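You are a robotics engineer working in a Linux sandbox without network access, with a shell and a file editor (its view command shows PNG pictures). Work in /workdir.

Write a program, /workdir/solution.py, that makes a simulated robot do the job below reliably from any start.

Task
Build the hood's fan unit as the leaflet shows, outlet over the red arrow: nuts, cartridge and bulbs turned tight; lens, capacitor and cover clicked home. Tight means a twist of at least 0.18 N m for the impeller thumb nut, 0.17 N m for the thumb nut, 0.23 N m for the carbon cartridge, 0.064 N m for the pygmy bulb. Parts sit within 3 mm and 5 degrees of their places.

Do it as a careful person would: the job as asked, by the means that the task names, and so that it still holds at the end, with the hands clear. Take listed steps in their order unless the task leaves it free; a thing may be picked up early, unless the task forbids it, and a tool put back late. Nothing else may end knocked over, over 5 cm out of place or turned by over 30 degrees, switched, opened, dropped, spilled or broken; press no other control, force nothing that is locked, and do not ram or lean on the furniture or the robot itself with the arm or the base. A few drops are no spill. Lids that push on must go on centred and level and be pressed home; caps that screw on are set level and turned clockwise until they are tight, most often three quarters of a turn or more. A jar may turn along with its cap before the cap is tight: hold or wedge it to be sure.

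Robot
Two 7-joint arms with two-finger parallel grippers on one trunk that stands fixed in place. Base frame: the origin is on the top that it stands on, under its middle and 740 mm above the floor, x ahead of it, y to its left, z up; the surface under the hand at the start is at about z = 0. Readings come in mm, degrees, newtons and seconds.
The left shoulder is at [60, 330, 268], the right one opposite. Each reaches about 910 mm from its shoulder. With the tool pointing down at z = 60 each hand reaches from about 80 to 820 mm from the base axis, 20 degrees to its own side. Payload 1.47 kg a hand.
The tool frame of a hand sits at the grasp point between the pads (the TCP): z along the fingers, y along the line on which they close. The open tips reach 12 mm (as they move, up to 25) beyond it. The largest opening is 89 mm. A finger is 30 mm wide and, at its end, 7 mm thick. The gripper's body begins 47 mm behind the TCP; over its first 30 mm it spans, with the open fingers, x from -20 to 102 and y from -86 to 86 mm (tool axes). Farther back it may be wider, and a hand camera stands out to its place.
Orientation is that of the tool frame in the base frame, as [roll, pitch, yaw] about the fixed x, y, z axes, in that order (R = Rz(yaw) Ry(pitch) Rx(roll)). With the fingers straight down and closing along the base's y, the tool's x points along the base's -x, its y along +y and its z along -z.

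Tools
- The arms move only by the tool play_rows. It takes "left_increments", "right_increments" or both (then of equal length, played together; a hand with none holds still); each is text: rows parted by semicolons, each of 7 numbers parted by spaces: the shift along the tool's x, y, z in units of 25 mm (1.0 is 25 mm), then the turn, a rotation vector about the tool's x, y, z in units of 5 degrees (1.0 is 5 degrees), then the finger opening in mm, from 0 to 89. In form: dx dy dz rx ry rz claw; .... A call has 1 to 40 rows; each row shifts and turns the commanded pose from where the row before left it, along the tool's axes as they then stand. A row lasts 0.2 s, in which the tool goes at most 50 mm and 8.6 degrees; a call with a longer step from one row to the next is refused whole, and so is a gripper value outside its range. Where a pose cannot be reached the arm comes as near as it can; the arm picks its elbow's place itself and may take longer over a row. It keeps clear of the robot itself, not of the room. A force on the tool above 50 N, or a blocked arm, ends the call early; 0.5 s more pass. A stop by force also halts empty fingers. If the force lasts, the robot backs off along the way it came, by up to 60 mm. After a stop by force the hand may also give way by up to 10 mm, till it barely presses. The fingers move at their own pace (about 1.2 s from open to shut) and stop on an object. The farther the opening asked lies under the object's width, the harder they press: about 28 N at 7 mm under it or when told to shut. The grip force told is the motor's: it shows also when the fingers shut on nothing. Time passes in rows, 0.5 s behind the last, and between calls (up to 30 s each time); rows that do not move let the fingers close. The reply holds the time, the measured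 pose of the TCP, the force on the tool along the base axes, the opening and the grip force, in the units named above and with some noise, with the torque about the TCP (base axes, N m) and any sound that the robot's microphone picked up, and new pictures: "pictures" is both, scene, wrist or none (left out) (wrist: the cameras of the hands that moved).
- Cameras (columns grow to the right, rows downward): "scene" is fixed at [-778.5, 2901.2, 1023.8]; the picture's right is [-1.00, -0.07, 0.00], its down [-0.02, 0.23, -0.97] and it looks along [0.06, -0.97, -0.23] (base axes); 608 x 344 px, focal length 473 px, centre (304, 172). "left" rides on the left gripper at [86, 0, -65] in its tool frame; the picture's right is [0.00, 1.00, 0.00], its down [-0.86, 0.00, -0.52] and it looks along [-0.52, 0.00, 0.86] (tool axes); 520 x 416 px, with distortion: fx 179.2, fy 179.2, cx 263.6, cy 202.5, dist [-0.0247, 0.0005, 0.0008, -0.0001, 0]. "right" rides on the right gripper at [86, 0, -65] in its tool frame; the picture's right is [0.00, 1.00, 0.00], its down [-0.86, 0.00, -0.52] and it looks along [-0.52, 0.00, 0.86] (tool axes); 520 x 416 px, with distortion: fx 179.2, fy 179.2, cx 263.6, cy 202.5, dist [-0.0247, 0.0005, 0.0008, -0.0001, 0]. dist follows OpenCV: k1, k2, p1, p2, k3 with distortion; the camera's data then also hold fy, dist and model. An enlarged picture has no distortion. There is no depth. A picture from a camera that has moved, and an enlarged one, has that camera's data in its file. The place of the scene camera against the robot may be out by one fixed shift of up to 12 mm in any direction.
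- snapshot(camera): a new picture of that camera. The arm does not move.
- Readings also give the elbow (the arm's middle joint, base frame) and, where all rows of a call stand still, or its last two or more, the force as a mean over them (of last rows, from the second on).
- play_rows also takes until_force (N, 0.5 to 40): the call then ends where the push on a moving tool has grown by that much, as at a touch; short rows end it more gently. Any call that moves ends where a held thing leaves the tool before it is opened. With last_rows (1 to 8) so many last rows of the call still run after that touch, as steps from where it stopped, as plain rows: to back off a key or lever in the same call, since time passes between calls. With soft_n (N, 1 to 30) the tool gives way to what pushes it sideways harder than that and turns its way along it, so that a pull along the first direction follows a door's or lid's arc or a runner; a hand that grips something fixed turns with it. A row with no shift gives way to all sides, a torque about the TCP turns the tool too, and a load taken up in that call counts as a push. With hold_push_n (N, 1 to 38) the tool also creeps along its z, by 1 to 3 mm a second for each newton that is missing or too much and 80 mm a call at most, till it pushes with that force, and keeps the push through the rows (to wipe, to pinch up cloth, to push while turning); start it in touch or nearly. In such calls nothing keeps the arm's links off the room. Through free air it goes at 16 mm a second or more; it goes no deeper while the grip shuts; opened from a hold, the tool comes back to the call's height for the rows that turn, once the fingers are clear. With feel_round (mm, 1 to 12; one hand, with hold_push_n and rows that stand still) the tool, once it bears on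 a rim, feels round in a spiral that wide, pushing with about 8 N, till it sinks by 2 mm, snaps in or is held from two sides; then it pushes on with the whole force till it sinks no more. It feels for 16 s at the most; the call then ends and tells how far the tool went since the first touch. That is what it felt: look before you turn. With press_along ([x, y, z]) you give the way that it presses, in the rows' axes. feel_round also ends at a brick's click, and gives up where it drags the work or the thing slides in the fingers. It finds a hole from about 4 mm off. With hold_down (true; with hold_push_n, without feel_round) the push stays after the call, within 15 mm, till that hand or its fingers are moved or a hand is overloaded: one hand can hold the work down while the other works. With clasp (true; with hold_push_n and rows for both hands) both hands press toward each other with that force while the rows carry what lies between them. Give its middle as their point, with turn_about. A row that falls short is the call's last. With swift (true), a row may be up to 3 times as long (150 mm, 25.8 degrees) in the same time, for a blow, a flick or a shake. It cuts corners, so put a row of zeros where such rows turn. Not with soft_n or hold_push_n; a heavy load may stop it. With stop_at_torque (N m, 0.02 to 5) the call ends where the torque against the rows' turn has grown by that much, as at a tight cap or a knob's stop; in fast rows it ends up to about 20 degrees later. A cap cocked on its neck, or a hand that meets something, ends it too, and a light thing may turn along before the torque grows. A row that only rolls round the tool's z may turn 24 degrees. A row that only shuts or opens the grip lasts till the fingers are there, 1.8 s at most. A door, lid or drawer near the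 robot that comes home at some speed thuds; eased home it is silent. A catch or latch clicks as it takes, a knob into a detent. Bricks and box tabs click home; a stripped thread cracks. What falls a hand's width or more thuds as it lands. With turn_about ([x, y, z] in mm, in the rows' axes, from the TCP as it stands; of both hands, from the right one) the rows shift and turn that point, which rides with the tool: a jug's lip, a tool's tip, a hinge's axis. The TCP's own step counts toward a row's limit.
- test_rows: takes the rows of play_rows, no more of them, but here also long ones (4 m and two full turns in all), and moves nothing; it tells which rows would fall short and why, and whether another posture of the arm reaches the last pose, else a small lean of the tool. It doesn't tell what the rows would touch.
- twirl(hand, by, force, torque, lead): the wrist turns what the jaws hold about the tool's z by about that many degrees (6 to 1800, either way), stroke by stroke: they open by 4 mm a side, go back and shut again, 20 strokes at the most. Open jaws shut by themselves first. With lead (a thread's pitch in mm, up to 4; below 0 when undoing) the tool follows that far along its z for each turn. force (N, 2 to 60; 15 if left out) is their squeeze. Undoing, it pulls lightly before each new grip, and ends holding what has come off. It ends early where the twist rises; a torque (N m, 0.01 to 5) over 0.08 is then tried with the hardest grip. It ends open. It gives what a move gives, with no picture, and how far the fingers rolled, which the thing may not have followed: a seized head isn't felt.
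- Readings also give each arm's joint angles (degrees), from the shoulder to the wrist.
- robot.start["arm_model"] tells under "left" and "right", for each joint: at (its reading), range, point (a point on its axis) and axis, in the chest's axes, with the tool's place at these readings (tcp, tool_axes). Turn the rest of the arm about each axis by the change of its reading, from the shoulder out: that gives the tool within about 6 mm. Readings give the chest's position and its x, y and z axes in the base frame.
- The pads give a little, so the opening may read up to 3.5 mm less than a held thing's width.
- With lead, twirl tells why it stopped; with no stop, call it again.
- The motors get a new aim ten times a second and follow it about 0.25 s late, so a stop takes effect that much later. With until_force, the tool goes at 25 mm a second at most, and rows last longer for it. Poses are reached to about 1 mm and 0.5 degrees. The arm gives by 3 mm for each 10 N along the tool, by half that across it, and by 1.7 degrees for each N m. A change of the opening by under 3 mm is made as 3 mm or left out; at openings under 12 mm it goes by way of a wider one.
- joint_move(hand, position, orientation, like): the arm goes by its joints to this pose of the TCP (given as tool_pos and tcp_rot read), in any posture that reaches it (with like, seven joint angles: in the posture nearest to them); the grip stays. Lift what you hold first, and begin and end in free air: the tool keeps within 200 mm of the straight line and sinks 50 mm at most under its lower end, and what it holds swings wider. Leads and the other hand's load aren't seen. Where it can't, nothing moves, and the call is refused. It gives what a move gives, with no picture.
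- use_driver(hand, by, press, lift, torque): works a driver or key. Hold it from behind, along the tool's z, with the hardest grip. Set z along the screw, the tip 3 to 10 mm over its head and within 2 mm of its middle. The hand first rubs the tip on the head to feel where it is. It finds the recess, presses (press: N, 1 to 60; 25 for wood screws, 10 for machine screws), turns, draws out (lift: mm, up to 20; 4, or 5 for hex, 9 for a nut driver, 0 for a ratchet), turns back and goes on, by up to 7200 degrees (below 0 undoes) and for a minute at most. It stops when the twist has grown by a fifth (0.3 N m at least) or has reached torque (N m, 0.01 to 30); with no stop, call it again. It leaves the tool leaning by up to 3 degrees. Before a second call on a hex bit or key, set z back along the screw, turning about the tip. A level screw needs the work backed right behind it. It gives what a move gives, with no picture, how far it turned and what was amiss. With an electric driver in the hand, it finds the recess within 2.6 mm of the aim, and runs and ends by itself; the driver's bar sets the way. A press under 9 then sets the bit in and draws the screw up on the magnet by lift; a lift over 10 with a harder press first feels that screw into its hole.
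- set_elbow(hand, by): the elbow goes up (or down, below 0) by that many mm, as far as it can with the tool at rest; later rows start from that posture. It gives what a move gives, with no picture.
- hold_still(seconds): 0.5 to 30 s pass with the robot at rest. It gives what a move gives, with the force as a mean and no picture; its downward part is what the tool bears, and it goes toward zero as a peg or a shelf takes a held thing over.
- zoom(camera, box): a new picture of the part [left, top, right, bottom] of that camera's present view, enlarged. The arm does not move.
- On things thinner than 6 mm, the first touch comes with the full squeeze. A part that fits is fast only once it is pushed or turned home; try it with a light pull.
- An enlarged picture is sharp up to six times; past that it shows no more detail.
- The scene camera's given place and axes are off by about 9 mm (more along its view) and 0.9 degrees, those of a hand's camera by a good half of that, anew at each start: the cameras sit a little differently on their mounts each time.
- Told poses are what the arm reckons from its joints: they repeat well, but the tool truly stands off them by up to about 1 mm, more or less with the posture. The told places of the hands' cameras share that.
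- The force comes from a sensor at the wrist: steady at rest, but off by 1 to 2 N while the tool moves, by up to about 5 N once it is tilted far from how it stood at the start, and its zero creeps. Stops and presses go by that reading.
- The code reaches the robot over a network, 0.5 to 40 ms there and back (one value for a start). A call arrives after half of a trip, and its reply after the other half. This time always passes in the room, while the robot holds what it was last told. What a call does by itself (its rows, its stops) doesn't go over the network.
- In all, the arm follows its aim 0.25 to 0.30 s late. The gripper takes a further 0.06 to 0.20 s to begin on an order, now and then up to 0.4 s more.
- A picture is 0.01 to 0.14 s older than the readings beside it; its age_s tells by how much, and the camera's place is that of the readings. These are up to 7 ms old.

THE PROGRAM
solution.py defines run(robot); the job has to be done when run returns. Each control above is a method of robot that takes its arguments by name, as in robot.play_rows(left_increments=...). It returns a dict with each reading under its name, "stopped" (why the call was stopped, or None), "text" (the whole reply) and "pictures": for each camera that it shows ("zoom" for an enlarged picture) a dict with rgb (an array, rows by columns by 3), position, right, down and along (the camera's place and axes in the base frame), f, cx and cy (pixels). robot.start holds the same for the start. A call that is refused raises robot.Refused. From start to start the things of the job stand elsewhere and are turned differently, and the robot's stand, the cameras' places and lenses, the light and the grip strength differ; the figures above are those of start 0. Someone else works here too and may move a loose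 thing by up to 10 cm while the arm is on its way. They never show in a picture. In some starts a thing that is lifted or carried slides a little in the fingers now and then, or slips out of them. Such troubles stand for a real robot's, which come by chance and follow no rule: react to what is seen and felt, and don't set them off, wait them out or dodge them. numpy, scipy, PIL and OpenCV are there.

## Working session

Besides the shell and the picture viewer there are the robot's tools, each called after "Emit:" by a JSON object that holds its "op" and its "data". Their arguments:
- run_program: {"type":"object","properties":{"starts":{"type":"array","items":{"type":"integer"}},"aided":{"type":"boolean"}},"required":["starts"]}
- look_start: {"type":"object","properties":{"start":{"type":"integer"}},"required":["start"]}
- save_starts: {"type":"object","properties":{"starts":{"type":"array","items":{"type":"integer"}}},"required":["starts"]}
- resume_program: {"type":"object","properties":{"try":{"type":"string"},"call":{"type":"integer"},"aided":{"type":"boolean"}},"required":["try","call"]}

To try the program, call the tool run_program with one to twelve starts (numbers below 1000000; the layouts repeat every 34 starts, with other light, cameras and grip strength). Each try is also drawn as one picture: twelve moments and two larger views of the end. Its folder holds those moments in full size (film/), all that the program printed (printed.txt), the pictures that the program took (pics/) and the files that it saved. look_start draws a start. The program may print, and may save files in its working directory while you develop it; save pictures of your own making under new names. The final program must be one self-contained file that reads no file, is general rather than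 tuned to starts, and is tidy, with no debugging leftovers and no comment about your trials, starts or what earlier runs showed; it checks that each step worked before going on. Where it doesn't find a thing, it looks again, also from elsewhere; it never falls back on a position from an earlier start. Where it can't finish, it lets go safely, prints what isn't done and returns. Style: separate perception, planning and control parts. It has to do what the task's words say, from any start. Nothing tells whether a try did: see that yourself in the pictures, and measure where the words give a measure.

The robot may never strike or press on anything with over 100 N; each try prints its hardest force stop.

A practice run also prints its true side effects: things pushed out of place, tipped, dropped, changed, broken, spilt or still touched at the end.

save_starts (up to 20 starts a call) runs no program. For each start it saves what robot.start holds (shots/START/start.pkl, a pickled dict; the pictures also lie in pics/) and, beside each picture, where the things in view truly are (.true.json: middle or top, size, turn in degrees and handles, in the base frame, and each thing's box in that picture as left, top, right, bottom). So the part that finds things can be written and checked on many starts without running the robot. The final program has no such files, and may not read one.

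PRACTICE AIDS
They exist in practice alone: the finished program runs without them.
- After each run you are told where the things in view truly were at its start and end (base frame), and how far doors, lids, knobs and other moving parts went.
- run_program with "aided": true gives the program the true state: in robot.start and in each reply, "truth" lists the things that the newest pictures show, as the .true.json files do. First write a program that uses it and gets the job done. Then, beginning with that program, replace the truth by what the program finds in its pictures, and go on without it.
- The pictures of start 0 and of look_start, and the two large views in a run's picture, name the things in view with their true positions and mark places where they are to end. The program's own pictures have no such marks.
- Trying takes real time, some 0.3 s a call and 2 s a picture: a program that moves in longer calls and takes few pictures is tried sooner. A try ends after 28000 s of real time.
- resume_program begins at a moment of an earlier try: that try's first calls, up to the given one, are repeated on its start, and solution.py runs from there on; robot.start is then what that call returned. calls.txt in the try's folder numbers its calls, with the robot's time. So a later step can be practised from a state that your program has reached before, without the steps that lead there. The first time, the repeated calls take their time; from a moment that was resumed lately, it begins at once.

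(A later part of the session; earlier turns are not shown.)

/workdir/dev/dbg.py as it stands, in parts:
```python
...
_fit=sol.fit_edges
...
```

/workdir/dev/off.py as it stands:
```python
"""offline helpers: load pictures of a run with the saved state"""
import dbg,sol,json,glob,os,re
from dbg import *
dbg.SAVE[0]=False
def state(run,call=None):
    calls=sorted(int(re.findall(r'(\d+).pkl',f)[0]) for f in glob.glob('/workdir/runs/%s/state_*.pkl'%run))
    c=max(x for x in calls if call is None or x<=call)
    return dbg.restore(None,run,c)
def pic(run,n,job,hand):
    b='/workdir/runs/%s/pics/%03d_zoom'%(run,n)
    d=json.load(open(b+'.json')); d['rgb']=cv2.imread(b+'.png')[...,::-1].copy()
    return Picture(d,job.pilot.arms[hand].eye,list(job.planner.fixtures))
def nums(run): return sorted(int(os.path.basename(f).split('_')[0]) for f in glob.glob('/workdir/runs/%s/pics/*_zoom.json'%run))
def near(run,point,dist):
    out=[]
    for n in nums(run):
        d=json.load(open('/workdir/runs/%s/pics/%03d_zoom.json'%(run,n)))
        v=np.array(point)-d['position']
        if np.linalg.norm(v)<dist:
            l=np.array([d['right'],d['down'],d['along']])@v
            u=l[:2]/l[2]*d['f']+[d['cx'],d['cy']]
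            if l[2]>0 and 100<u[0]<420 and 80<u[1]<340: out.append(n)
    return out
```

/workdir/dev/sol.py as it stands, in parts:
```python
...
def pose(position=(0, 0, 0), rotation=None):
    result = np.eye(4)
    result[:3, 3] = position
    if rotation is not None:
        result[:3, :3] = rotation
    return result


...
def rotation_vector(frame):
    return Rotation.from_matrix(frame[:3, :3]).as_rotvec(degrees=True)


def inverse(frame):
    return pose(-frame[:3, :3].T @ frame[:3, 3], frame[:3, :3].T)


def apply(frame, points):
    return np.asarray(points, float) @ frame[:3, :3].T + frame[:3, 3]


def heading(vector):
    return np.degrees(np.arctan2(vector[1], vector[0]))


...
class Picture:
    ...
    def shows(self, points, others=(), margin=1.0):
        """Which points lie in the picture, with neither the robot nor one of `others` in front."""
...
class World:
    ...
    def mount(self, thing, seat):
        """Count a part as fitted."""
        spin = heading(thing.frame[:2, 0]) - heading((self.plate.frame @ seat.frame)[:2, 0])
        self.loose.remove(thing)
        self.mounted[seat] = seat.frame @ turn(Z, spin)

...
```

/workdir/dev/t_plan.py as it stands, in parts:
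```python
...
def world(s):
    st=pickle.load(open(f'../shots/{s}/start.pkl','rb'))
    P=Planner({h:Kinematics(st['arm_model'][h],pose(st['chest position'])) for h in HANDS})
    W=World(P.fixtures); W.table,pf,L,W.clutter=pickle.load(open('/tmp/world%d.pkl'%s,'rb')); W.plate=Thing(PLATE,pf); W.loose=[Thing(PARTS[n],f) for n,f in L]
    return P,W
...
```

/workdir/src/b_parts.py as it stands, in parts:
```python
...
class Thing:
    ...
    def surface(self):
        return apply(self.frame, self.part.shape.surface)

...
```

```bash
cd /workdir; cat > dev/falls.sh <<'E'
#!/bin/bash
# summary of drops and recoveries
for d in "$@"; do echo "--- $d"; grep -E "DROPPED|TRUTH|leads|examined|SKIPPED|\] == |fitted|^[a-zA-Z]" runs/$d/printed.txt | grep -v "dropped on purpose" | cut -c1-${W:-175}; done
E
chmod +x dev/falls.sh; dev/falls.sh 039_start14 039_start15 039_start16
```

```text
--- 039_start14
[90 71] == grommet 1 left 0 0.044 0.249 True
[106 122] DROPPED grommet 1 [369.2 444.4 156.2] holding False
[138 145] TRUTH [([186.0, 637.0, 9.0], -31.0, 90, [-3.0, 20.0])] hand [369.04 444.74 134.7 ]
[138 145] leads [(0.63, [255.0, 560.0, 8.0], 2, 19)]
[148 171] examined 3 [(0.35, [259.0, 558.0, 16.0], 0, 0), (0.3, [255.0, 562.0, 16.0], 0, 0), (0.26, [260.0, 560.0, 20.0], 25, 0), (0.22, [259.0, 560.0, 20.0], 25, 0), (0.2, [2
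[148 171] == grommet 1 left 0 0.401 0.268 True
[172 204] fitted grommet 1 True True [-0.47  0.44  0.89]
[172 204] == grommet 2 left 1 0.232 1.367 True
[185 224] DROPPED grommet 2 [313.6 409.1 172.5] holding False
[217 251] TRUTH [([322.0, 526.0, 5.0], 85.0, 0, [0.0, 9.0])] hand [312.44 408.79 149.51]
[217 251] leads [(0.9, [322.0, 527.0, 4.0], 0, 18), (0.53, [363.0, 376.0, 24.0], 0, 10)]
[226 266] examined 3 [(0.93, [322.0, 527.0, 5.0], 0, 0), (0.93, [322.0, 527.0, 5.0], 0, 0), (0.87, [322.0, 527.0, 5.0], 1, 5), (0.87, [322.0, 527.0, 5.0], 1, 5), (0.87, [322.0
[226 266] == grommet 2 left 0 0.125 1.425 True
[247 295] fitted grommet 2 True True [-0.13  0.33 -0.06]
[247 295] == grommet 3 left 0 0.082 1.998 True
grommet 3: the grommet isn't where it was
[268 313] == grommet 3 left 0 0.055 1.998 True
grommet 3: the grommet isn't where it was
[289 335] == grommet 3 left 0 0.143 1.998 True
grommet 3: the grommet isn't where it was
[310 362] TRUTH [([186.0, 637.0, 9.0], -31.0, 90, [-3.0, 20.0])] hand [185.8  637.25   4.5 ]
[310 362] leads [(0.89, [186.0, 637.0, 9.0], 90, 18)]
[319 378] examined 3 [(0.92, [186.0, 638.0, 9.0], 90, 0), (0.91, [186.0, 637.0, 9.0], 90, 0), (0.86, [186.0, 637.0, 9.0], 91, 5), (0.86, [186.0, 637.0, 9.0], 91, 5), (0.85, [1
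[319 378] == grommet 3 left 14 0.848 0.256 False
[356 420] TRUTH [([393.0, 576.0, 5.0], -62.0, 180, [0.0, 9.0])] hand [390.   580.     8.79]
[356 420] leads [(0.91, [392.0, 576.0, 5.0], 0, 19)]
[365 432] examined 3 [(0.93, [392.0, 577.0, 5.0], 0, 0), (0.93, [392.0, 577.0, 5.0], 0, 0), (0.87, [392.0, 577.0, 5.0], 1, 5), (0.87, [392.0, 577.0, 5.0], 1, 5), (0.87, [392.0
[365 432] == grommet 3 left 0 0.004 1.998 True
[380 458] DROPPED grommet 3 [388.4 565.3 182.8] holding False
[412 482] TRUTH [([419.0, 619.0, 9.0], 169.0, 90, [-3.0, 20.0])] hand [385.92 584.01 169.63]
[412 482] leads [(0.91, [419.0, 619.0, 9.0], 90, 20)]
[421 504] examined 3 [(0.92, [419.0, 619.0, 9.0], 90, 0), (0.91, [419.0, 619.0, 9.0], 90, 0), (0.86, [419.0, 619.0, 8.0], 91, 5), (0.86, [419.0, 619.0, 8.0], 91, 5), (0.85, [4
[421 504] == grommet 3 left 14 0.002 0.256 False
[458 547] TRUTH [([393.0, 576.0, 5.0], 117.0, 180, [0.0, 9.0])] hand [390.   580.     8.79]
[458 547] leads [(0.91, [392.0, 577.0, 5.0], 0, 19)]
[467 559] examined 3 [(0.93, [393.0, 577.0, 5.0], 0, 0), (0.93, [393.0, 577.0, 5.0], 0, 0), (0.87, [393.0, 576.0, 5.0], 0, 5), (0.87, [393.0, 576.0, 5.0], 0, 5), (0.87, [393.0
[467 559] == grommet 3 left 0 0.004 2.012 True
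[486 591] fitted grommet 3 True True [-0.12 -0.24  0.61]
[486 591] == motor left 1 0.003 0.944 True
[499 618] DROPPED motor [338.6 486.6 186.3] holding False
[531 640] TRUTH [([281.0, 586.0, 30.0], -18.0, 0, [0.0, 60.0])] hand [331.08 490.74 180.43]
[531 640] leads [(0.86, [269.0, 577.0, 30.0], 0, 24), (0.3, [482.0, 400.0, 114.0], 50, 10)]
[540 675] examined 3 [(0.91, [269.0, 576.0, 30.0], 0, 0), (0.85, [269.0, 576.0, 30.0], 0, 5), (0.7, [275.0, 587.0, 30.0], 0, 0), (0.63, [275.0, 587.0, 30.0], 0, 5), (0.41, [27
[540 675] == motor left 10 0.029 0.964 True
[562 708] fitted motor True True [ 0.27 -0.07  0.47]
[562 708] == impeller left 5 3.898 2.159 True
[575 734] DROPPED impeller [295.5 420.9 193.8] holding False
[607 750] TRUTH [([250.0, 426.0, 38.0], 5.0, 9, [11.0, 65.0])] hand [325.08 383.71 171.43]
[607 750] leads [(0.9, [250.0, 427.0, 39.0], 8, 46), (0.46, [290.0, 465.0, 119.0], 90, 20), (0.3, [325.0, 463.0, 161.0], 90, 8), (0.3, [344.0, 291.0, 155.0], 50, 4)]
[616 792] examined 3 [(0.91, [250.0, 427.0, 38.0], 9, 5), (0.91, [250.0, 427.0, 38.0], 9, 5), (0.9, [250.0, 427.0, 38.0], 9, 5), (0.9, [250.0, 427.0, 38.0], 9, 5), (0.9, [250.
[616 792] == impeller left 1 1.338 0.071 True
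[636 826] fitted impeller True True [ 0.7  -0.74 -0.17]
[636 826] == impeller nut left 0 0.0 3.063 True
[649 849] DROPPED impeller nut [329.4 373.  131. ] holding False
[681 867] TRUTH [([405.0, 587.0, 14.0], 50.0, 180, [0.0, 28.0])] hand [328.61 373.65 106.26]
[681 867] leads []
[720 902] TRUTH [([405.0, 587.0, 14.0], 50.0, 180, [0.0, 28.0])] hand [299.75 329.61  62.07]
[720 902] leads [(0.85, [404.0, 587.0, 15.0], 179, 24)]
[729 927] examined 3 [(0.94, [405.0, 588.0, 14.0], 180, 0), (0.89, [404.0, 587.0, 15.0], 179, 5), (0.49, [401.0, 588.0, 16.0], 25, 0), (0.45, [399.0, 589.0, 14.0], 0, 0), (0.4
[729 927] == impeller nut left 20 0.245 0.048 False
[768 979] TRUTH [([288.0, 121.0, 13.0], 2.0, 94, [-5.0, 31.0])] hand [290.   120.    12.65]
[768 979] leads [(0.52, [287.0, 121.0, 13.0], 90, 24)]
[785 1016] examined 3 [(0.76, [286.0, 120.0, 14.0], 94, 5), (0.75, [286.0, 120.0, 14.0], 94, 5), (0.74, [287.0, 120.0, 13.0], 90, 0), (0.47, [286.0, 122.0, 11.0], 73, 0), (0.3
[785 1016] == impeller nut right 10 19.476 14.455 False
[804 1054] == impeller nut left 0 0.0 3.121 True
[884 1184] fitted impeller nut True True [-0.08  0.21 -0.7 ]
--- 039_start15
[90 76] == grommet 1 left 1 0.002 0.004 True
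[108 127] DROPPED grommet 1 [ 345.1 -115.3  118.4] holding False
[148 172] TRUTH [([236.0, -30.0, 5.0], -144.0, 0, [0.0, 9.0])] hand [ 345.81 -115.08   95.7 ]
[148 172] leads [(0.86, [238.0, -30.0, 4.0], 0, 19)]
[157 186] examined 3 [(0.93, [236.0, -31.0, 5.0], 0, 0), (0.93, [236.0, -31.0, 5.0], 0, 0), (0.87, [236.0, -30.0, 5.0], 2, 5), (0.87, [236.0, -30.0, 5.0], 1, 5), (0.87, [236.0
[157 186] == grommet 1 left 0 0.015 0.004 True
[183 232] fitted grommet 1 True True [0.18 0.57 0.38]
[183 232] == grommet 2 right 0 1.258 0.011 True
[201 267] DROPPED grommet 2 [ 345.6 -128.2   96.3] holding False
[233 287] TRUTH [([216.0, -35.0, 5.0], 78.0, 0, [0.0, 9.0])] hand [ 344.99 -129.14   73.8 ]
[233 287] leads [(0.82, [217.0, -35.0, 4.0], 0, 20), (0.35, [406.0, -160.0, 29.0], 90, 2)]
[246 316] examined 3 [(0.84, [216.0, -35.0, 4.0], 0, 0), (0.84, [216.0, -35.0, 4.0], 0, 0), (0.81, [215.0, -35.0, 3.0], 0, 5), (0.8, [215.0, -35.0, 3.0], 2, 5), (0.8, [215.0, 
[246 316] == grommet 2 left 1 0.041 0.01 True
[268 352] fitted grommet 2 True True [-0.03  0.2   1.53]
[268 352] == grommet 3 right 0 0.279 0.076 True
[289 392] DROPPED grommet 3 [283.9  42.  142.1] holding False
[325 424] TRUTH [([168.0, 45.0, 5.0], -165.0, 180, [0.0, 9.0])] hand [290.38  59.57 129.62]
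[325 424] leads [(0.69, [168.0, 45.0, 4.0], 0, 18)]
[345 475] examined 3 [(0.87, [168.0, 45.0, 5.0], 0, 0), (0.86, [168.0, 45.0, 5.0], 0, 0), (0.84, [168.0, 45.0, 6.0], 2, 5), (0.83, [168.0, 45.0, 6.0], 2, 5), (0.83, [168.0, 45
[345 475] == grommet 3 right 0 0.037 0.07 True
[367 508] fitted grommet 3 True True [-0.29 -0.13  0.67]
[367 508] == motor right 1 0.0 0.013 True
[379 526] DROPPED motor [352.8 -97.9 176.1] holding False
[411 540] TRUTH [([276.0, 81.0, 30.0], -73.0, 0, [0.0, 60.0])] hand [347.8  -90.57 170.  ]
[411 540] leads [(0.3, [368.0, -157.0, 50.0], 0, 6), (0.3, [286.0, 59.0, 44.0], 25, 22), (0.28, [262.0, -238.0, 56.0], 25, 28)]
[424 590] examined 3 [(0.27, [368.0, -157.0, 50.0], 0, 0), (0.14, [372.0, -149.0, 64.0], 25, 0), (0.09, [370.0, -158.0, 42.0], 0, 0), (0.04, [368.0, -160.0, 44.0], 21, 5), (0.
[437 610] examined 3 [(0.41, [275.0, 74.0, 47.0], 23, 3), (0.33, [276.0, 73.0, 47.0], 22, 3), (0.31, [272.0, 77.0, 49.0], 23, 3), (0.31, [276.0, 70.0, 46.0], 25, 3), (0.3, [27
[456 649] examined 3 [(0.18, [256.0, -234.0, 59.0], 77, 3), (0.17, [255.0, -235.0, 59.0], 75, 3), (0.1, [252.0, -239.0, 59.0], 74, 3), (0.09, [253.0, -238.0, 60.0], 74, 3), (0
[456 649] == motor left 20 0.617 0.011 True
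motor: the motor isn't where it was
[486 704] == motor left 20 0.576 0.011 True
motor: the motor isn't where it was
[507 729] TRUTH [([276.0, 81.0, 30.0], -73.0, 0, [0.0, 60.0])] hand [260.83  76.95  47.27]
[507 729] leads [(0.6, [260.0, 85.0, 30.0], 0, 20)]
[524 785] examined 3 [(0.65, [261.0, 86.0, 34.0], 1, 5), (0.64, [260.0, 85.0, 30.0], 0, 0), (0.54, [258.0, 77.0, 30.0], 0, 0), (0.53, [258.0, 78.0, 34.0], 1, 5), (0.4, [278.0,
[524 785] == motor right 1 0.098 0.014 True
[554 849] fitted motor True True [-0.05  0.3  -0.84]
[554 849] == impeller right 0 0.0 0.006 True
[567 875] DROPPED impeller [ 388.8 -191.   174. ] holding False
[599 894] TRUTH [([311.0, -52.0, 29.0], -59.0, 12, [-4.0, 62.0])] hand [ 367.44 -147.05  155.86]
[599 894] leads [(0.76, [312.0, -52.0, 28.0], 12, 46), (0.33, [321.0, -69.0, 82.0], 180, 6)]
[613 947] examined 3 [(0.72, [310.0, -52.0, 29.0], 12, 5), (0.72, [310.0, -52.0, 29.0], 12, 5), (0.71, [311.0, -52.0, 31.0], 168, 5), (0.71, [311.0, -52.0, 31.0], 168, 5), (0.
[613 947] == impeller right 1 0.42 0.009 True
[637 991] fitted impeller True True [ 0.64 -0.17 -0.51]
[637 991] == impeller nut left 1 0.001 2.532 True
[654 1024] DROPPED impeller nut [ 371.1 -166.8  132.6] holding False
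[693 1065] TRUTH [([299.0, -64.0, 23.0], 179.0, 63, [1.0, 45.0])] hand [ 371.33 -166.51  107.65]
[693 1065] leads [(0.69, [300.0, -64.0, 23.0], 63, 67)]
[708 1104] examined 3 [(0.74, [298.0, -63.0, 20.0], 63, 5), (0.74, [298.0, -63.0, 20.0], 63, 5), (0.74, [298.0, -63.0, 20.0], 63, 5), (0.73, [298.0, -63.0, 20.0], 63, 5), (0.7
[708 1104] == impeller nut left 10 22.693 14.49 False
[726 1140] == impeller nut right 0 0.0 2.533 True
[808 1275] fitted impeller nut True True [ 0.13  0.25 -1.24]
--- 039_start16
[124 122] == grommet 1 right 0 0.0 0.007 True
grommet 1: the grommet isn't where it was
[156 182] == grommet 1 right 0 0.002 0.007 True
[168 207] DROPPED grommet 1 [324.1 159.4 171.8] holding False
[202 240] TRUTH [([263.0, 218.0, 9.0], 105.0, 90, [-4.0, 21.0])] hand [323.53 159.24 149.6 ]
[202 240] leads [(0.63, [410.0, 304.0, 14.0], 17, 32), (0.52, [265.0, 220.0, 9.0], 90, 14)]
[211 254] examined 3 [(0.76, [407.0, 306.0, 8.0], 5, 5), (0.75, [407.0, 306.0, 8.0], 5, 5), (0.75, [407.0, 306.0, 8.0], 4, 5), (0.74, [407.0, 306.0, 8.0], 7, 5), (0.73, [407.0
[211 254] == grommet 1 left 0 1.773 0.005 True
[232 292] fitted grommet 1 True True [0.56 0.2  0.42]
[232 292] == grommet 2 left 1 1.083 0.017 True
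grommet 2: the grommet isn't where it was
[253 306] == grommet 2 right 0 0.0 0.007 True
grommet 2: the grommet isn't where it was
[282 345] == grommet 2 right 0 0.0 0.007 True
grommet 2: the grommet isn't where it was
[311 384] TRUTH [([263.0, 218.0, 9.0], 105.0, 90, [-4.0, 21.0])] hand [258.57 219.23   4.5 ]
[311 384] leads [(0.55, [264.0, 221.0, 9.0], 90, 18)]
[324 413] examined 3 [(0.88, [263.0, 219.0, 9.0], 90, 0), (0.86, [263.0, 219.0, 9.0], 90, 0), (0.81, [263.0, 220.0, 7.0], 92, 5), (0.78, [263.0, 220.0, 7.0], 89, 5), (0.76, [2
[324 413] == grommet 2 right 17 0.034 0.057 False
[362 469] TRUTH [([170.0, -486.0, 5.0], 142.0, 180, [0.0, 9.0])] hand [ 170.   -480.      8.79]
[362 469] leads [(0.88, [171.0, -486.0, 4.0], 0, 20)]
[371 490] examined 3 [(0.93, [170.0, -487.0, 5.0], 0, 0), (0.93, [170.0, -486.0, 5.0], 0, 0), (0.87, [170.0, -487.0, 5.0], 0, 5), (0.87, [170.0, -487.0, 5.0], 0, 5), (0.87, [1
[371 490] == grommet 2 left 0 0.005 0.017 True
[389 524] DROPPED grommet 2 [293.8  36.4  97.5] holding False
[425 565] TRUTH [([231.0, -51.0, 21.0], -66.0, 90, [12.0, 29.0])] hand [293.65  35.39  74.7 ]
[425 565] leads [(0.55, [231.0, -49.0, 21.0], 90, 22), (0.53, [399.0, 35.0, 30.0], 50, 10)]
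[439 593] examined 3 [(0.8, [232.0, -51.0, 21.0], 90, 0), (0.8, [232.0, -51.0, 21.0], 90, 0), (0.74, [232.0, -51.0, 21.0], 92, 5), (0.74, [232.0, -51.0, 22.0], 87, 5), (0.72, 
[439 593] == grommet 2 left 14 1.413 0.682 False
[485 664] TRUTH [([154.0, -102.0, 5.0], -135.0, 0, [0.0, 9.0])] hand [ 150.   -100.      8.79]
[485 664] leads [(0.87, [155.0, -102.0, 4.0], 0, 19)]
[496 695] examined 3 [(0.76, [152.0, -103.0, 5.0], 0, 0), (0.76, [152.0, -103.0, 5.0], 0, 0), (0.75, [152.0, -103.0, 6.0], 1, 5), (0.74, [152.0, -103.0, 6.0], 4, 5), (0.74, [1
[496 695] == grommet 2 left 0 0.0 0.017 True
[519 732] fitted grommet 2 True True [0.05 0.59 0.07]
[519 732] == grommet 3 right 3 4.528 3.012 True
[537 768] DROPPED grommet 3 [ 374.4 -226.7  169. ] holding False
[573 811] TRUTH [([401.0, -240.0, 5.0], 56.0, 0, [0.0, 9.0])] hand [ 395.12 -229.14  153.2 ]
[573 811] leads [(0.82, [401.0, -240.0, 4.0], 0, 19)]
[590 847] examined 3 [(0.78, [402.0, -240.0, 4.0], 0, 0), (0.71, [402.0, -240.0, 6.0], 1, 5), (0.71, [402.0, -240.0, 6.0], 3, 5), (0.66, [402.0, -240.0, 6.0], 4, 5), (0.62, [4
[590 847] == grommet 3 left 0 0.761 0.006 True
[616 892] fitted grommet 3 True True [0.04 0.26 0.77]
[616 892] == motor right 30 0.001 0.003 True
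[633 925] DROPPED motor [300.8  56.6 100.6] holding False
[672 968] TRUTH [([198.0, 84.0, 37.0], 145.0, 26, [-13.0, 87.0])] hand [309.48  57.23  94.5 ]
[672 968] leads [(0.44, [361.0, -91.0, 104.0], 90, 40), (0.42, [187.0, 98.0, 30.0], 0, 26), (0.33, [237.0, 87.0, 52.0], 90, 16), (0.32, [349.0, -85.0, 152.0], 50, 24), (0.3, [
[685 1014] examined 3 [(0.25, [355.0, -96.0, 94.0], 0, 0), (0.23, [363.0, -85.0, 94.0], 0, 0), (0.23, [361.0, -90.0, 142.0], 90, 0), (0.22, [357.0, -97.0, 108.0], 25, 0), (0.2
[700 1042] examined 3 [(0.37, [204.0, 100.0, 30.0], 0, 0), (0.33, [185.0, 94.0, 30.0], 0, 0), (0.29, [208.0, 88.0, 50.0], 0, 0), (0.27, [202.0, 75.0, 40.0], 90, 0), (0.27, [18
[713 1069] examined 3 [(0.27, [221.0, 84.0, 40.0], 176, 3), (0.27, [220.0, 91.0, 37.0], 173, 3), (0.26, [230.0, 95.0, 38.0], 173, 3), (0.24, [234.0, 92.0, 37.0], 178, 3), (0.2
[754 1104] TRUTH [([198.0, 84.0, 37.0], 145.0, 26, [-13.0, 87.0])] hand [344.66 -12.12  62.42]
[754 1104] leads [(0.45, [198.0, 104.0, 30.0], 0, 4), (0.33, [676.0, -242.0, 30.0], 180, 10)]
[773 1167] examined 3 [(0.73, [199.0, 100.0, 37.0], 25, 3), (0.72, [199.0, 100.0, 37.0], 25, 3), (0.52, [202.0, 101.0, 38.0], 27, 3), (0.46, [197.0, 97.0, 36.0], 26, 3), (0.44
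[773 1167] == motor right 21 0.248 0.004 True
[800 1220] fitted motor True True [-0.34  0.5  -0.14]
[800 1220] == impeller left 0 0.902 0.002 True
[816 1253] DROPPED impeller [334.8  80.  179.1] holding False
[854 1303] TRUTH [([341.0, 186.0, 24.0], 74.0, 7, [-2.0, 51.0])] hand [336.75 128.76 159.62]
[854 1303] leads [(0.61, [341.0, 186.0, 26.0], 7, 34), (0.46, [381.0, -17.0, 157.0], 90, 24)]
[869 1362] examined 3 [(0.75, [340.0, 186.0, 23.0], 7, 5), (0.75, [340.0, 186.0, 23.0], 7, 5), (0.74, [340.0, 186.0, 23.0], 7, 5), (0.7, [341.0, 186.0, 25.0], 173, 5), (0.48, 
[869 1362] == impeller right 1 0.073 0.001 True
[891 1407] fitted impeller True True [-1.26 -0.18 -0.35]
[891 1407] == impeller nut right 0 0.084 2.491 True
[903 1428] DROPPED impeller nut [371.7  35.6 133.7] holding False
[940 1466] TRUTH [([299.0, 102.0, 26.0], 73.0, 0, [12.0, 40.0])] hand [371.89  36.05 108.05]
[940 1466] leads [(0.86, [299.0, 102.0, 26.0], 0, 43)]
[951 1493] examined 3 [(0.69, [298.0, 103.0, 26.0], 0, 0), (0.68, [299.0, 103.0, 28.0], 5, 5), (0.68, [299.0, 103.0, 27.0], 5, 5), (0.68, [299.0, 103.0, 28.0], 5, 5), (0.67, [
[951 1493] == impeller nut right 0 0.0 2.484 True
[1028 1620] fitted impeller nut True True [-0.15 -0.06 -0.43]
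```

```bash
cd /workdir; dev/falls.sh 039_start9 | head -75
```

```text
--- 039_start9
[90 76] == grommet 1 left 1 0.01 0.007 True
[107 129] DROPPED grommet 1 [339.2 -51.7  97.3] holding False
[148 178] TRUTH [([125.0, -97.0, 5.0], 162.0, 0, [0.0, 9.0])] hand [339.61 -51.93  74.9 ]
[148 178] leads [(0.36, [180.0, -149.0, 15.0], 80, 4)]
[160 203] examined 3 [(0.0, [178.0, -148.0, 13.0], 73, 5), (-0.1, [182.0, -151.0, 21.0], 90, 0), (-0.11, [182.0, -151.0, 21.0], 90, 0), (-0.5, [186.0, -149.0, 22.0], 104, 5)]
[201 236] TRUTH [([125.0, -97.0, 5.0], 162.0, 0, [0.0, 9.0])] hand [ 344.06 -109.31   61.85]
[201 236] leads [(0.85, [124.0, -96.0, 4.0], 0, 16), (0.63, [93.0, -31.0, 13.0], 1, 10), (0.56, [171.0, -154.0, 16.0], 0, 4)]
[210 261] examined 3 [(0.93, [126.0, -97.0, 4.0], 0, 0), (0.87, [126.0, -97.0, 4.0], 0, 5), (0.87, [126.0, -97.0, 5.0], 0, 5), (0.87, [126.0, -97.0, 5.0], 0, 5), (0.85, [125.0
[210 261] == grommet 1 left 1 0.0 0.007 True
[232 298] fitted grommet 1 True True [-0.44 -0.22 -0.43]
[232 298] == grommet 2 left 0 0.004 0.006 True
[246 322] DROPPED grommet 2 [273.1 -55.7 128.1] holding False
[287 374] TRUTH [([192.0, -75.0, 5.0], 108.0, 180, [0.0, 9.0])] hand [273.41 -54.88 105.  ]
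[287 374] leads [(0.92, [193.0, -75.0, 4.0], 0, 16), (0.68, [406.0, -64.0, 20.0], 3, 14)]
[298 402] examined 3 [(0.93, [193.0, -75.0, 5.0], 0, 0), (0.87, [193.0, -75.0, 5.0], 1, 5), (0.87, [193.0, -75.0, 5.0], 1, 5), (0.87, [193.0, -75.0, 5.0], 1, 5), (0.7, [193.0,
[298 402] == grommet 2 left 1 0.234 0.006 True
[320 434] fitted grommet 2 True True [ 0.43 -0.15  0.13]
[320 434] == grommet 3 left 0 4.548 0.025 True
[336 461] DROPPED grommet 3 [135.9 -46.3  87.4] holding False
[380 522] TRUTH [([125.0, -5.0, 9.0], 19.0, 90, [0.0, 17.0])] hand [119.56 -54.87  73.92]
[380 522] leads [(0.8, [126.0, -4.0, 9.0], 90, 18)]
[397 562] examined 3 [(0.91, [126.0, -4.0, 9.0], 90, 0), (0.89, [126.0, -4.0, 9.0], 90, 0), (0.85, [126.0, -5.0, 8.0], 90, 5), (0.85, [126.0, -5.0, 8.0], 90, 5), (0.85, [126.0
[397 562] == grommet 3 right 14 3.874 0.911 False
[440 624] TRUTH [([154.0, -501.0, 5.0], 87.0, 180, [0.0, 9.0])] hand [ 150.   -500.      8.79]
[440 624] leads [(0.88, [154.0, -501.0, 5.0], 0, 19)]
[449 638] examined 3 [(0.93, [154.0, -501.0, 5.0], 0, 0), (0.93, [154.0, -501.0, 5.0], 0, 0), (0.87, [154.0, -501.0, 5.0], 1, 5), (0.87, [154.0, -501.0, 5.0], 1, 5), (0.87, [1
[449 638] == grommet 3 right 3 4.401 3.014 True
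[471 676] fitted grommet 3 True True [-0.16  0.17  0.57]
[471 676] == motor right 1 0.001 0.002 True
[487 699] DROPPED motor [300.6  51.7 174.9] holding False
[521 736] TRUTH [([128.0, 87.0, 27.0], -47.0, 131, [-32.0, 86.0])] hand [291.79  52.99 169.47]
[521 736] leads []
[560 787] TRUTH [([128.0, 87.0, 27.0], -47.0, 131, [-32.0, 86.0])] hand [ 343.59 -109.58   61.99]
[560 787] leads [(0.28, [231.0, 349.0, 56.0], 25, 36)]
[572 838] examined 3 [(0.2, [237.0, 342.0, 66.0], 14, 3), (0.19, [239.0, 340.0, 67.0], 14, 3), (0.18, [250.0, 339.0, 70.0], 13, 3), (0.18, [241.0, 338.0, 67.0], 14, 3), (0.17,
[607 874] TRUTH [([128.0, 87.0, 27.0], -47.0, 131, [-32.0, 86.0])] hand [ 343.59 -109.58   61.99]
[607 874] leads [(0.4, [570.0, 43.0, 93.0], 11, 4), (0.33, [261.0, 369.0, 42.0], 180, 22), (0.32, [607.0, -39.0, 154.0], 8, 2)]
[622 937] examined 3 [(0.18, [573.0, 43.0, 94.0], 0, 0), (0.12, [574.0, 46.0, 108.0], 25, 0), (0.12, [572.0, 44.0, 93.0], 7, 5), (0.06, [574.0, 44.0, 112.0], 13, 5)]
[646 980] examined 3 [(0.31, [268.0, 369.0, 41.0], 177, 3), (0.3, [262.0, 370.0, 40.0], 177, 3), (0.3, [272.0, 367.0, 40.0], 177, 3), (0.3, [260.0, 369.0, 41.0], 177, 3), (0.2
[655 994] examined 3 [(0.26, [620.0, -44.0, 139.0], 17, 3), (0.26, [615.0, -45.0, 136.0], 18, 3), (0.18, [605.0, -40.0, 137.0], 16, 3), (0.16, [606.0, -42.0, 137.0], 16, 3), (
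motor: the motor wasn't found
[675 1020] TRUTH [([128.0, 87.0, 27.0], -47.0, 131, [-32.0, 86.0])] hand [291.79  52.99 169.47]
[675 1020] leads []
[714 1073] TRUTH [([128.0, 87.0, 27.0], -47.0, 131, [-32.0, 86.0])] hand [ 343.59 -109.58   61.99]
[714 1073] leads [(0.38, [255.0, 371.0, 42.0], 180, 28), (0.36, [571.0, 60.0, 94.0], 0, 2), (0.27, [244.0, -154.0, 42.0], 0, 2)]
[728 1122] examined 3 [(0.32, [234.0, 372.0, 52.0], 93, 3), (0.3, [234.0, 374.0, 56.0], 93, 3), (0.29, [237.0, 375.0, 58.0], 93, 3), (0.27, [239.0, 377.0, 60.0], 94, 3), (0.27
[742 1148] examined 3 [(0.4, [571.0, 57.0, 94.0], 0, 0), (0.22, [575.0, 64.0, 83.0], 16, 5)]
[760 1182] examined 3 [(0.25, [247.0, -153.0, 42.0], 0, 0), (-0.89, [248.0, -153.0, 35.0], 6, 5)]
[796 1218] TRUTH [([128.0, 87.0, 27.0], -47.0, 131, [-32.0, 86.0])] hand [ 343.59 -109.58   61.99]
[796 1218] leads [(0.48, [576.0, -274.0, 94.0], 0, 2), (0.44, [611.0, -30.0, 157.0], 5, 2), (0.42, [574.0, 33.0, 94.0], 8, 4), (0.32, [252.0, 369.0, 56.0], 25, 28), (0.31, [58
[807 1270] examined 3 [(0.08, [577.0, -272.0, 94.0], 0, 0), (0.07, [578.0, -275.0, 101.0], 10, 5)]
[818 1291] examined 3 [(0.53, [612.0, -30.0, 159.0], 0, 0), (0.46, [614.0, -31.0, 156.0], 5, 5)]
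[827 1304] examined 3 [(0.35, [575.0, 31.0, 94.0], 0, 0), (0.27, [574.0, 29.0, 93.0], 7, 5), (0.1, [576.0, 48.0, 108.0], 25, 0), (0.09, [576.0, 47.0, 109.0], 14, 5)]
[827 1304] == motor left 0 0.002 0.001 True
motor: the motor isn't where it was
[852 1335] TRUTH [([128.0, 87.0, 27.0], -47.0, 131, [-32.0, 86.0])] hand [623.28 -37.47 158.9 ]
[852 1335] leads [(0.49, [611.0, -168.0, 142.0], 90, 27), (0.45, [605.0, -89.0, 136.0], 0, 8), (0.38, [593.0, 14.0, 104.0], 90, 15), (0.37, [629.0, -142.0, 169.0], 52, 5), (0.
[861 1379] examined 3 [(0.43, [604.0, -167.0, 136.0], 0, 0), (0.43, [624.0, -178.0, 169.0], 90, 0), (0.42, [604.0, -185.0, 132.0], 0, 0), (0.38, [609.0, -169.0, 142.0], 90, 0)
[876 1417] examined 3 [(0.48, [605.0, -87.0, 136.0], 0, 0), (0.42, [606.0, -89.0, 137.0], 7, 5), (0.37, [605.0, -55.0, 135.0], 51, 5), (0.18, [605.0, -53.0, 152.0], 50, 0), (0
[889 1442] examined 3 [(0.37, [629.0, 20.0, 130.0], 158, 3), (0.34, [630.0, 20.0, 130.0], 156, 3), (0.3, [639.0, 22.0, 133.0], 155, 3), (0.3, [639.0, 20.0, 129.0], 156, 3), (0
[889 1442] == motor right 20 0.007 0.03 True
motor: the motor isn't where it was
[914 1479] TRUTH [([128.0, 87.0, 27.0], -47.0, 131, [-32.0, 86.0])] hand [620.99 -83.55 136.1 ]
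[914 1479] leads [(0.49, [607.0, -184.0, 142.0], 90, 14), (0.43, [622.0, -109.0, 169.0], 106, 5), (0.42, [638.0, -71.0, 173.0], 25, 10), (0.41, [591.0, -7.0, 104.0], 90, 12), 
[923 1520] examined 3 [(0.41, [608.0, -197.0, 135.0], 76, 3), (0.36, [608.0, -197.0, 136.0], 76, 3), (0.32, [612.0, -187.0, 144.0], 79, 3), (0.31, [609.0, -196.0, 138.0], 76, 
[932 1538] examined 3 [(0.41, [614.0, -98.0, 155.0], 106, 3), (0.41, [614.0, -96.0, 155.0], 105, 3), (0.11, [610.0, -87.0, 161.0], 89, 3), (0.11, [609.0, -95.0, 157.0], 90, 3)
[943 1556] examined 3 [(0.38, [639.0, -70.0, 172.0], 25, 3), (0.35, [629.0, -81.0, 174.0], 24, 3), (0.34, [631.0, -77.0, 172.0], 27, 3), (0.34, [632.0, -75.0, 172.0], 27, 3), 
motor: there is no way to take the motor
[967 1598] TRUTH [([128.0, 87.0, 27.0], -47.0, 131, [-32.0, 86.0])] hand [614.89 -97.92 154.68]
[967 1598] leads [(0.53, [625.0, -231.0, 159.0], 0, 4), (0.45, [606.0, -107.0, 132.0], 0, 11), (0.42, [586.0, -7.0, 104.0], 90, 15), (0.39, [609.0, -170.0, 155.0], 53, 12), (0
[976 1638] examined 3 [(0.46, [625.0, -231.0, 159.0], 0, 0), (0.4, [627.0, -224.0, 159.0], 0, 0), (0.34, [627.0, -228.0, 142.0], 10, 5), (0.3, [625.0, -231.0, 151.0], 10, 5)]
[985 1644] examined 3 [(0.39, [609.0, -103.0, 142.0], 85, 3), (0.28, [609.0, -104.0, 141.0], 83, 3), (0.26, [609.0, -105.0, 144.0], 84, 3), (0.23, [610.0, -104.0, 145.0], 83, 
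[1006 1687] examined 3 [(0.45, [608.0, 10.0, 91.0], 175, 3), (0.42, [601.0, 1.0, 91.0], 175, 3), (0.41, [602.0, 4.0, 90.0], 176, 3), (0.4, [609.0, 8.0, 89.0], 177, 3), (0.39, 
[1006 1687] == motor right 20 1.357 0.03 True
```

```bash
cd /workdir; head -42 runs/039_start16/printed.txt | cut -c1-230; grep -h "mount" runs/03[489]_start*/printed.txt | cut -c1-120
```

```text
[39 30] plate sighted [(np.float64(0.21), array([349.,  -9.,  62.])), (np.float64(0.03), array([ 623., -271.,   62.]))]
[62 48] mount left -150.0 150.0 [-4.45  0.37 -1.21] [-0.06 -0.72  1.35] 0.893
[65 57] no glide True
[89 76] mount right -150.0 150.0 [-5.01  2.24 -6.75] [-0.32 -0.23 -0.36] 0.895
[89 76] sighted [('leaflet', 0.43, 653.0, -66.0), ('housing', 0.51, 482.0, 445.0), ('guard', 0.57, 249.0, -289.0), ('guard', 0.36, 249.0, -289.0), ('guard', 0.36, 249.0, -289.0), ('guard', 0.34, 249.0, -289.0), ('cartridge', 0.48,
[89 76] sighted [('motor', 0.29, 114.0, 127.0), ('motor', 0.25, 109.0, 119.0), ('lens', 0.86, 488.0, -449.0), ('lens', 0.84, 488.0, -449.0), ('lens', 0.22, 459.0, -425.0), ('bulb holder', 0.57, 520.0, 76.0), ('burner crown', 0.62,
[89 76] sighted [('bulb', 0.48, 641.0, 217.0), ('bulb', 0.46, 449.0, 206.0), ('bulb', 0.38, 657.0, 228.0), ('bulb', 0.3, 655.0, 233.0), ('bulb', 0.28, 467.0, 208.0), ('bulb', 0.26, 709.0, -254.0), ('bulb', 0.23, 468.0, 213.0), ('b
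[124 122] confirm guard [-0.28 -0.31] 0.748 2046 0.004
[124 122] confirm housing [0.42 0.38] 0.526 4835 0.234
[124 122] confirm cartridge [ 0.5  -0.08] 0.622 2003 0.02
[124 122] confirm leaflet [-0.54  0.06] 0.56 938 0.021
[124 122] confirm lens [ 0.37 -0.11] 0.923 2687 0.01
[124 122] confirm burner crown [-0.01 -0.12] 0.787 432 0.261
[124 122] confirm bulb holder [-0.05  1.4 ] 0.543 2134 0.156
[124 122] confirm capacitor [ 0.18 -0.56] 0.712 795 0.082
[124 122] confirm cover [0.52 3.01] 0.487 1264 0.131
[124 122] confirm motor [-1.55  0.2 ] 0.597 1946 0.117
[124 122] confirm thumb nut [ 0.6  -0.31] 0.856 450 0.136
[124 122] confirm impeller nut [-3.08  1.38] 0.526 511 0.167
[124 122] confirm bulb [-1.55  1.2 ] 0.651 444 0.203
[124 122] confirm bulb [-0.05 -0.11] 0.542 614 0.195
[124 122] confirm grommet [-0.35  0.12] 0.6 483 0.374
[124 122] confirm grommet [-0.12  0.09] 0.455 426 0.458
[124 122] confirm thumb nut [-3.47  0.94] 0.496 536 0.363
[124 122] confirm grommet [-0.07  0.98] 0.517 497 0.284
[124 122] sighted [('impeller', 0.31, 235.0, 477.0)]
[124 122] sighted []
[124 122] sighted []
[124 122] #### SAVED before grommet 1 real 178 cpu 37 mem 432
[124 122] == grommet 1 right 0 0.0 0.007 True
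[125 138] no glide True
[129 149] confirm grommet [-2.89 -0.25] 1.0 85 0.007
[131 153] confirm grommet [0. 0.] 0.0 85 1.0
grommet 1: the grommet isn't where it was
[133 156] REFUSED joint_move was refused: it found no way there; nothing moved
[135 162] no glide True
[149 175] no glide True
[156 182] confirm housing [1.19 6.22] 0.888 1238 0.067
[156 182] confirm bulb holder [ 0.85 -0.97] 0.523 1084 0.113
[156 182] confirm impeller nut [ 2.49 -3.21] 0.578 308 0.151
[156 182] confirm bulb [4.06 2.02] 0.694 317 0.192
[156 182] confirm grommet [0.53 1.23] 0.037 217 1.0
[62 49] mount left -150.0 150.0 [-2.87  2.26  1.79] [ 0.04 -0.25 -0.23] 0.914
[89 78] mount right -150.0 150.0 [-2.9   0.31 -5.91] [ 0.38 -0.36 -0.09] 0.91
[62 48] mount left -150.0 150.0 [-4.87  3.44 -4.86] [0.23 0.19 0.28] 0.914
[90 76] mount right -150.0 150.0 [-3.34  0.56 -2.42] [ 0.01  0.04 -0.05] 0.903
[62 48] mount left -150.0 150.0 [-1.45 -3.48 -0.88] [ 0.43  0.15 -0.67] 0.921
[89 76] mount right -150.0 150.0 [4.32 5.65 8.63] [0.06 0.07 0.02] 0.876
[62 49] mount left -150.0 150.0 [ 6.33  3.85 -7.76] [-0.11  0.18 -0.54] 0.912
[90 76] mount right -150.0 150.0 [-2.13  0.12 -4.41] [-0.26 -0.03  0.16] 0.897
[62 44] mount left -150.0 150.0 [ 0.26 -2.94  3.06] [-0.04  0.28 -0.46] 0.912
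[90 70] mount right -150.0 150.0 [3.39 2.23 1.87] [ 0.18  0.52 -0.12] 0.86
[62 50] mount left -150.0 150.0 [  0.04  -0.71 -11.18] [ 0.65 -1.1   0.64] 0.903
[90 78] mount right -150.0 150.0 [ 2.83 -0.64  6.18] [-0.29 -0.22  0.14] 0.896
[62 50] mount left -150.0 150.0 [ 1.55  1.43 -0.98] [ 0.19  0.61 -0.49] 0.881
[89 79] mount right -150.0 150.0 [-2.44 -0.95 -6.57] [ 0.9   0.12 -0.07] 0.921
[62 46] mount left -150.0 150.0 [-0.14  2.93 -6.1 ] [-0.59 -0.29 -0.24] 0.906
[90 74] mount right -150.0 150.0 [-6.54 -2.12  8.25] [0.21 0.2  0.58] 0.898
[62 49] mount left -150.0 150.0 [-0.7   3.33  3.57] [ 0.36 -0.07  0.5 ] 0.903
[90 77] mount right -150.0 150.0 [-1.8  -0.93 -5.47] [0.05 0.1  0.45] 0.917
[62 52] mount left -150.0 150.0 [0.97 2.21 0.21] [ 0.03 -0.25  0.29] 0.922
[90 81] mount right -150.0 150.0 [ 3.21 -3.17 -9.79] [ 0.74 -0.36  0.09] 0.913
[62 48] mount left -150.0 150.0 [-3.44 -3.12 -4.1 ] [-0.24  0.51 -0.16] 0.937
[90 74] mount right -150.0 150.0 [ 3.94 -0.28 -2.51] [-0.07  0.47 -0.47] 0.918
[62 48] mount left -150.0 150.0 [-3.16  3.64  8.58] [-0.71 -0.58 -0.02] 0.889
[90 76] mount right -150.0 150.0 [ 0.89 -0.12  0.39] [-0.3  -0.52 -0.03] 0.903
[62 51] mount left -150.0 150.0 [ 0.84 -1.11 -5.18] [-0.3  -0.66  0.26] 0.896
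[90 80] mount right -150.0 150.0 [ 2.99 -0.51 -3.74] [-0.09 -0.05  0.32] 0.9
[62 49] mount left -150.0 150.0 [ 3.84 -2.66 -9.03] [-0.13  0.03 -0.18] 0.92
[90 76] mount right -150.0 150.0 [ 0.46  3.66 -6.11] [0.45 0.11 0.3 ] 0.891
[62 51] mount left -150.0 150.0 [-2.41 -1.8  10.42] [ 0.22 -0.42  0.13] 0.912
[89 82] mount right -150.0 150.0 [-2.32  1.19 -4.55] [-0.05 -0.42 -0.52] 0.882
[62 48] mount left -150.0 150.0 [  0.66   0.31 -10.59] [ 0.11 -0.03  0.19] 0.906
[90 75] mount right -150.0 150.0 [-2.85 -3.31 -1.24] [-0.21  0.08  0.15] 0.884
[62 46] mount left -150.0 150.0 [-1.77  0.34  1.97] [-0.22 -0.16  0.13] 0.904
[90 71] mount right -150.0 150.0 [-0.57 -3.29 -1.2 ] [-0.25 -0.32 -0.03] 0.92
[62 48] mount left -150.0 150.0 [-0.21 -0.27  5.91] [ 0.13  0.79 -0.7 ] 0.907
[90 76] mount right -150.0 150.0 [ 0.55  0.1  -9.46] [ 0.58 -0.11  0.21] 0.915
[62 48] mount left -150.0 150.0 [-4.45  0.37 -1.21] [-0.06 -0.72  1.35] 0.893
[89 76] mount right -150.0 150.0 [-5.01  2.24 -6.75] [-0.32 -0.23 -0.36] 0.895
[62 49] mount left -150.0 150.0 [ 0.89  0.44 -0.78] [-0.09 -0.42  0.07] 0.932
[90 76] mount right -150.0 150.0 [ -1.89  -0.12 -11.16] [ 0.24  0.23 -0.19] 0.93
```

```bash
cd /workdir/dev; ls ../runs/039_start16/pics | head -70 | tr '\n' ' '; sed -n 1,12p ../runs/039_start16/calls.txt | cut -c1-150; cat > t_deg.py <<'E'
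from off import *
import sys,re
def hands(run):
    out={}; n=0
    L=[l for l in open('/workdir/runs/%s/calls.txt'%run) if 'zoom' in l]
    return dict(zip(nums(run),['left' if 'left' in l else 'right' for l in L]))
for run in sys.argv[1:]:
    job=state(run,0 if False else sorted(int(re.findall(r'(\d+).pkl',f)[0]) for f in glob.glob('/workdir/runs/%s/state_*.pkl'%run))[0])
    N=nums(run); plate=job.world.plate
    H=['right']*12+['left']*16+['left']*17+['right']*17
    out=[]
    for hand in HANDS:
        P=[pic(run,n,job,hand) for n,h in zip(N[:62],H) if h==hand]
        eye=job.pilot.arms[hand].eye; m0=eye.mount.copy()
        far,close=P[:-17],P[-17:]
        far=[p for p in far if p.shows(plate.surface()[::20]).any()]
        axis=inverse(CAMERA)[:3,2]
        for pics in (close,far+close):
            eye.mount=pose()
            f=dbg._fit(pics,[plate],plate.frame,[7,7,.5,.1,.1,2],(10,10,8,8,*COARSE),mount_freedom=np.array([5,5,5,.6,.6,.6]))
            # error at the TCP between the two
            tcp=apply(CAMERA@eye.mount@inverse(m0)@inverse(CAMERA),[0,0,20])-[0,0,20]
            out.append('%s n%d rz %.2f yaw %.2f s%.2f tcp %s'%(hand[0],len(pics),rotation_vector(eye.mount)@axis,heading((f.motion@plate.frame)[:2,0]),f.support,tcp.round(1)))
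        out.append('(run %.2f)'%(rotation_vector(m0)@axis))
    print(run,' | '.join(out),flush=True)
E
timeout 500 python t_deg.py 039_start16 039_start14 039_start15 038_start140 038_start142 038_start144 038_start159 034_start113
```

```text
000_left.json 000_left.png 000_right.json 000_right.png 000_scene.json 000_scene.png 005_zoom.json 005_zoom.png 006_zoom.json 006_zoom.png 007_zoom.json 007_zoom.png 008_zoom.json 008_zoom.png 010_zoom.json 010_zoom.png 011_zoom.json 011_zoom.png 012_zoom.json 012_zoom.png 013_zoom.json 013_zoom.png 016_zoom.json 016_zoom.png 017_zoom.json 017_zoom.png 018_zoom.json 018_zoom.png 019_zoom.json 019_zoom.png 024_zoom.json 024_zoom.png 025_zoom.json 025_zoom.png 026_zoom.json 026_zoom.png 027_zoom.json 027_zoom.png 029_zoom.json 029_zoom.png 030_zoom.json 030_zoom.png 031_zoom.json 031_zoom.png 032_zoom.json 032_zoom.png 035_zoom.json 035_zoom.png 036_zoom.json 036_zoom.png 037_zoom.json 037_zoom.png 038_zoom.json 038_zoom.png 040_zoom.json 040_zoom.png 041_zoom.json 041_zoom.png 042_zoom.json 042_zoom.png 043_zoom.json 043_zoom.png 047_zoom.json 047_zoom.png 049_zoom.json 049_zoom.png 050_zoom.json 050_zoom.png 051_zoom.json 051_zoom.png 1 4.9 s joint_move
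2 9.5 s joint_move
3 10.5 s play_rows
4 10.5 s zoom
5 10.5 s zoom
6 10.6 s zoom
7 10.6 s zoom
8 12.6 s play_rows
9 12.6 s zoom
10 12.6 s zoom
11 12.7 s zoom
12 12.7 s zoom
039_start16 l n17 rz 1.44 yaw -91.41 s0.89 tcp [ 0. -0.  0.] | l n23 rz 0.06 yaw -90.02 s0.91 tcp [ 0.  -0.  -0.1] | (run 1.52) | r n17 rz -0.33 yaw -89.29 s0.88 tcp [ 0. -0.  0.] | r n21 rz 0.34 yaw -89.96 s0.90 tcp [ 0.2 -0.  -1.6] | (run -0.19)
039_start14 l n17 rz 0.24 yaw -90.97 s0.91 tcp [0.  0.  0.1] | l n27 rz 0.13 yaw -90.86 s0.92 tcp [-0.  -0.1 -0.2] | (run 0.19) | r n17 rz 0.14 yaw -91.08 s0.91 tcp [ 0.  -0.   0.1] | r n19 rz -0.04 yaw -90.89 s0.92 tcp [-0.1  0.   0.4] | (run 0.14)
039_start15 l n17 rz -0.92 yaw -88.77 s0.90 tcp [ 0.  -0.   0.1] | l n19 rz 0.35 yaw -90.04 s0.91 tcp [-0.   0.   0.9] | (run -1.01) | r n17 rz 0.36 yaw -90.46 s0.91 tcp [0.  0.  0.1] | r n25 rz -0.16 yaw -89.93 s0.93 tcp [ 0.1 -0.  -0.6] | (run 0.24)
038_start140 l n17 rz 0.54 yaw -90.58 s0.90 tcp [0.  0.  0.1] | l n21 rz 0.54 yaw -90.58 s0.91 tcp [-0.  -0.   0.3] | (run 0.47) | r n17 rz 0.42 yaw -91.44 s0.91 tcp [ 0.  -0.   0.1] | r n23 rz -0.38 yaw -90.64 s0.92 tcp [ 0.1  0.  -1. ] | (run 0.33)
038_start142 l n17 rz 0.38 yaw -90.26 s0.92 tcp [-0.  0. -0.] | l n21 rz 0.10 yaw -89.97 s0.93 tcp [ 0.   0.  -0.4] | (run 0.38) | r n17 rz 0.21 yaw -89.51 s0.91 tcp [ 0. -0.  0.] | r n23 rz 0.67 yaw -89.97 s0.91 tcp [ 0.1  0.  -0.6] | (run 0.26)
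038_start144 l n17 rz -0.36 yaw -83.33 s0.93 tcp [ 0.  -0.   0.1] | l n21 rz -0.32 yaw -83.37 s0.94 tcp [-0.  -0.   0.3] | (run -0.40) | r n17 rz -0.60 yaw -83.65 s0.91 tcp [0.  0.  0.1] | r n24 rz -0.80 yaw -83.45 s0.92 tcp [ 0.   0.1 -0.8] | (run -0.64)
038_start159 l n17 rz 0.37 yaw -87.53 s0.91 tcp [0.  0.  0.2] | l n25 rz -0.27 yaw -86.89 s0.93 tcp [ 0.  -0.  -0.4] | (run 0.33) | r n17 rz -0.24 yaw -87.16 s0.88 tcp [0.  0.  0.1] | r n19 rz -0.41 yaw -87.00 s0.88 tcp [-0.2 -0.   2.2] | (run -0.23)
034_start113 l n17 rz 0.14 yaw -95.07 s0.91 tcp [ 0.   0.  -0.1] | l n19 rz -0.09 yaw -94.84 s0.92 tcp [-0.   0.   0.6] | (run 0.14) | r n17 rz -0.10 yaw -94.70 s0.90 tcp [-0.  0. -0.] | r n25 rz 0.11 yaw -94.92 s0.91 tcp [ 0.1  0.1 -1.8] | (run -0.06)
```

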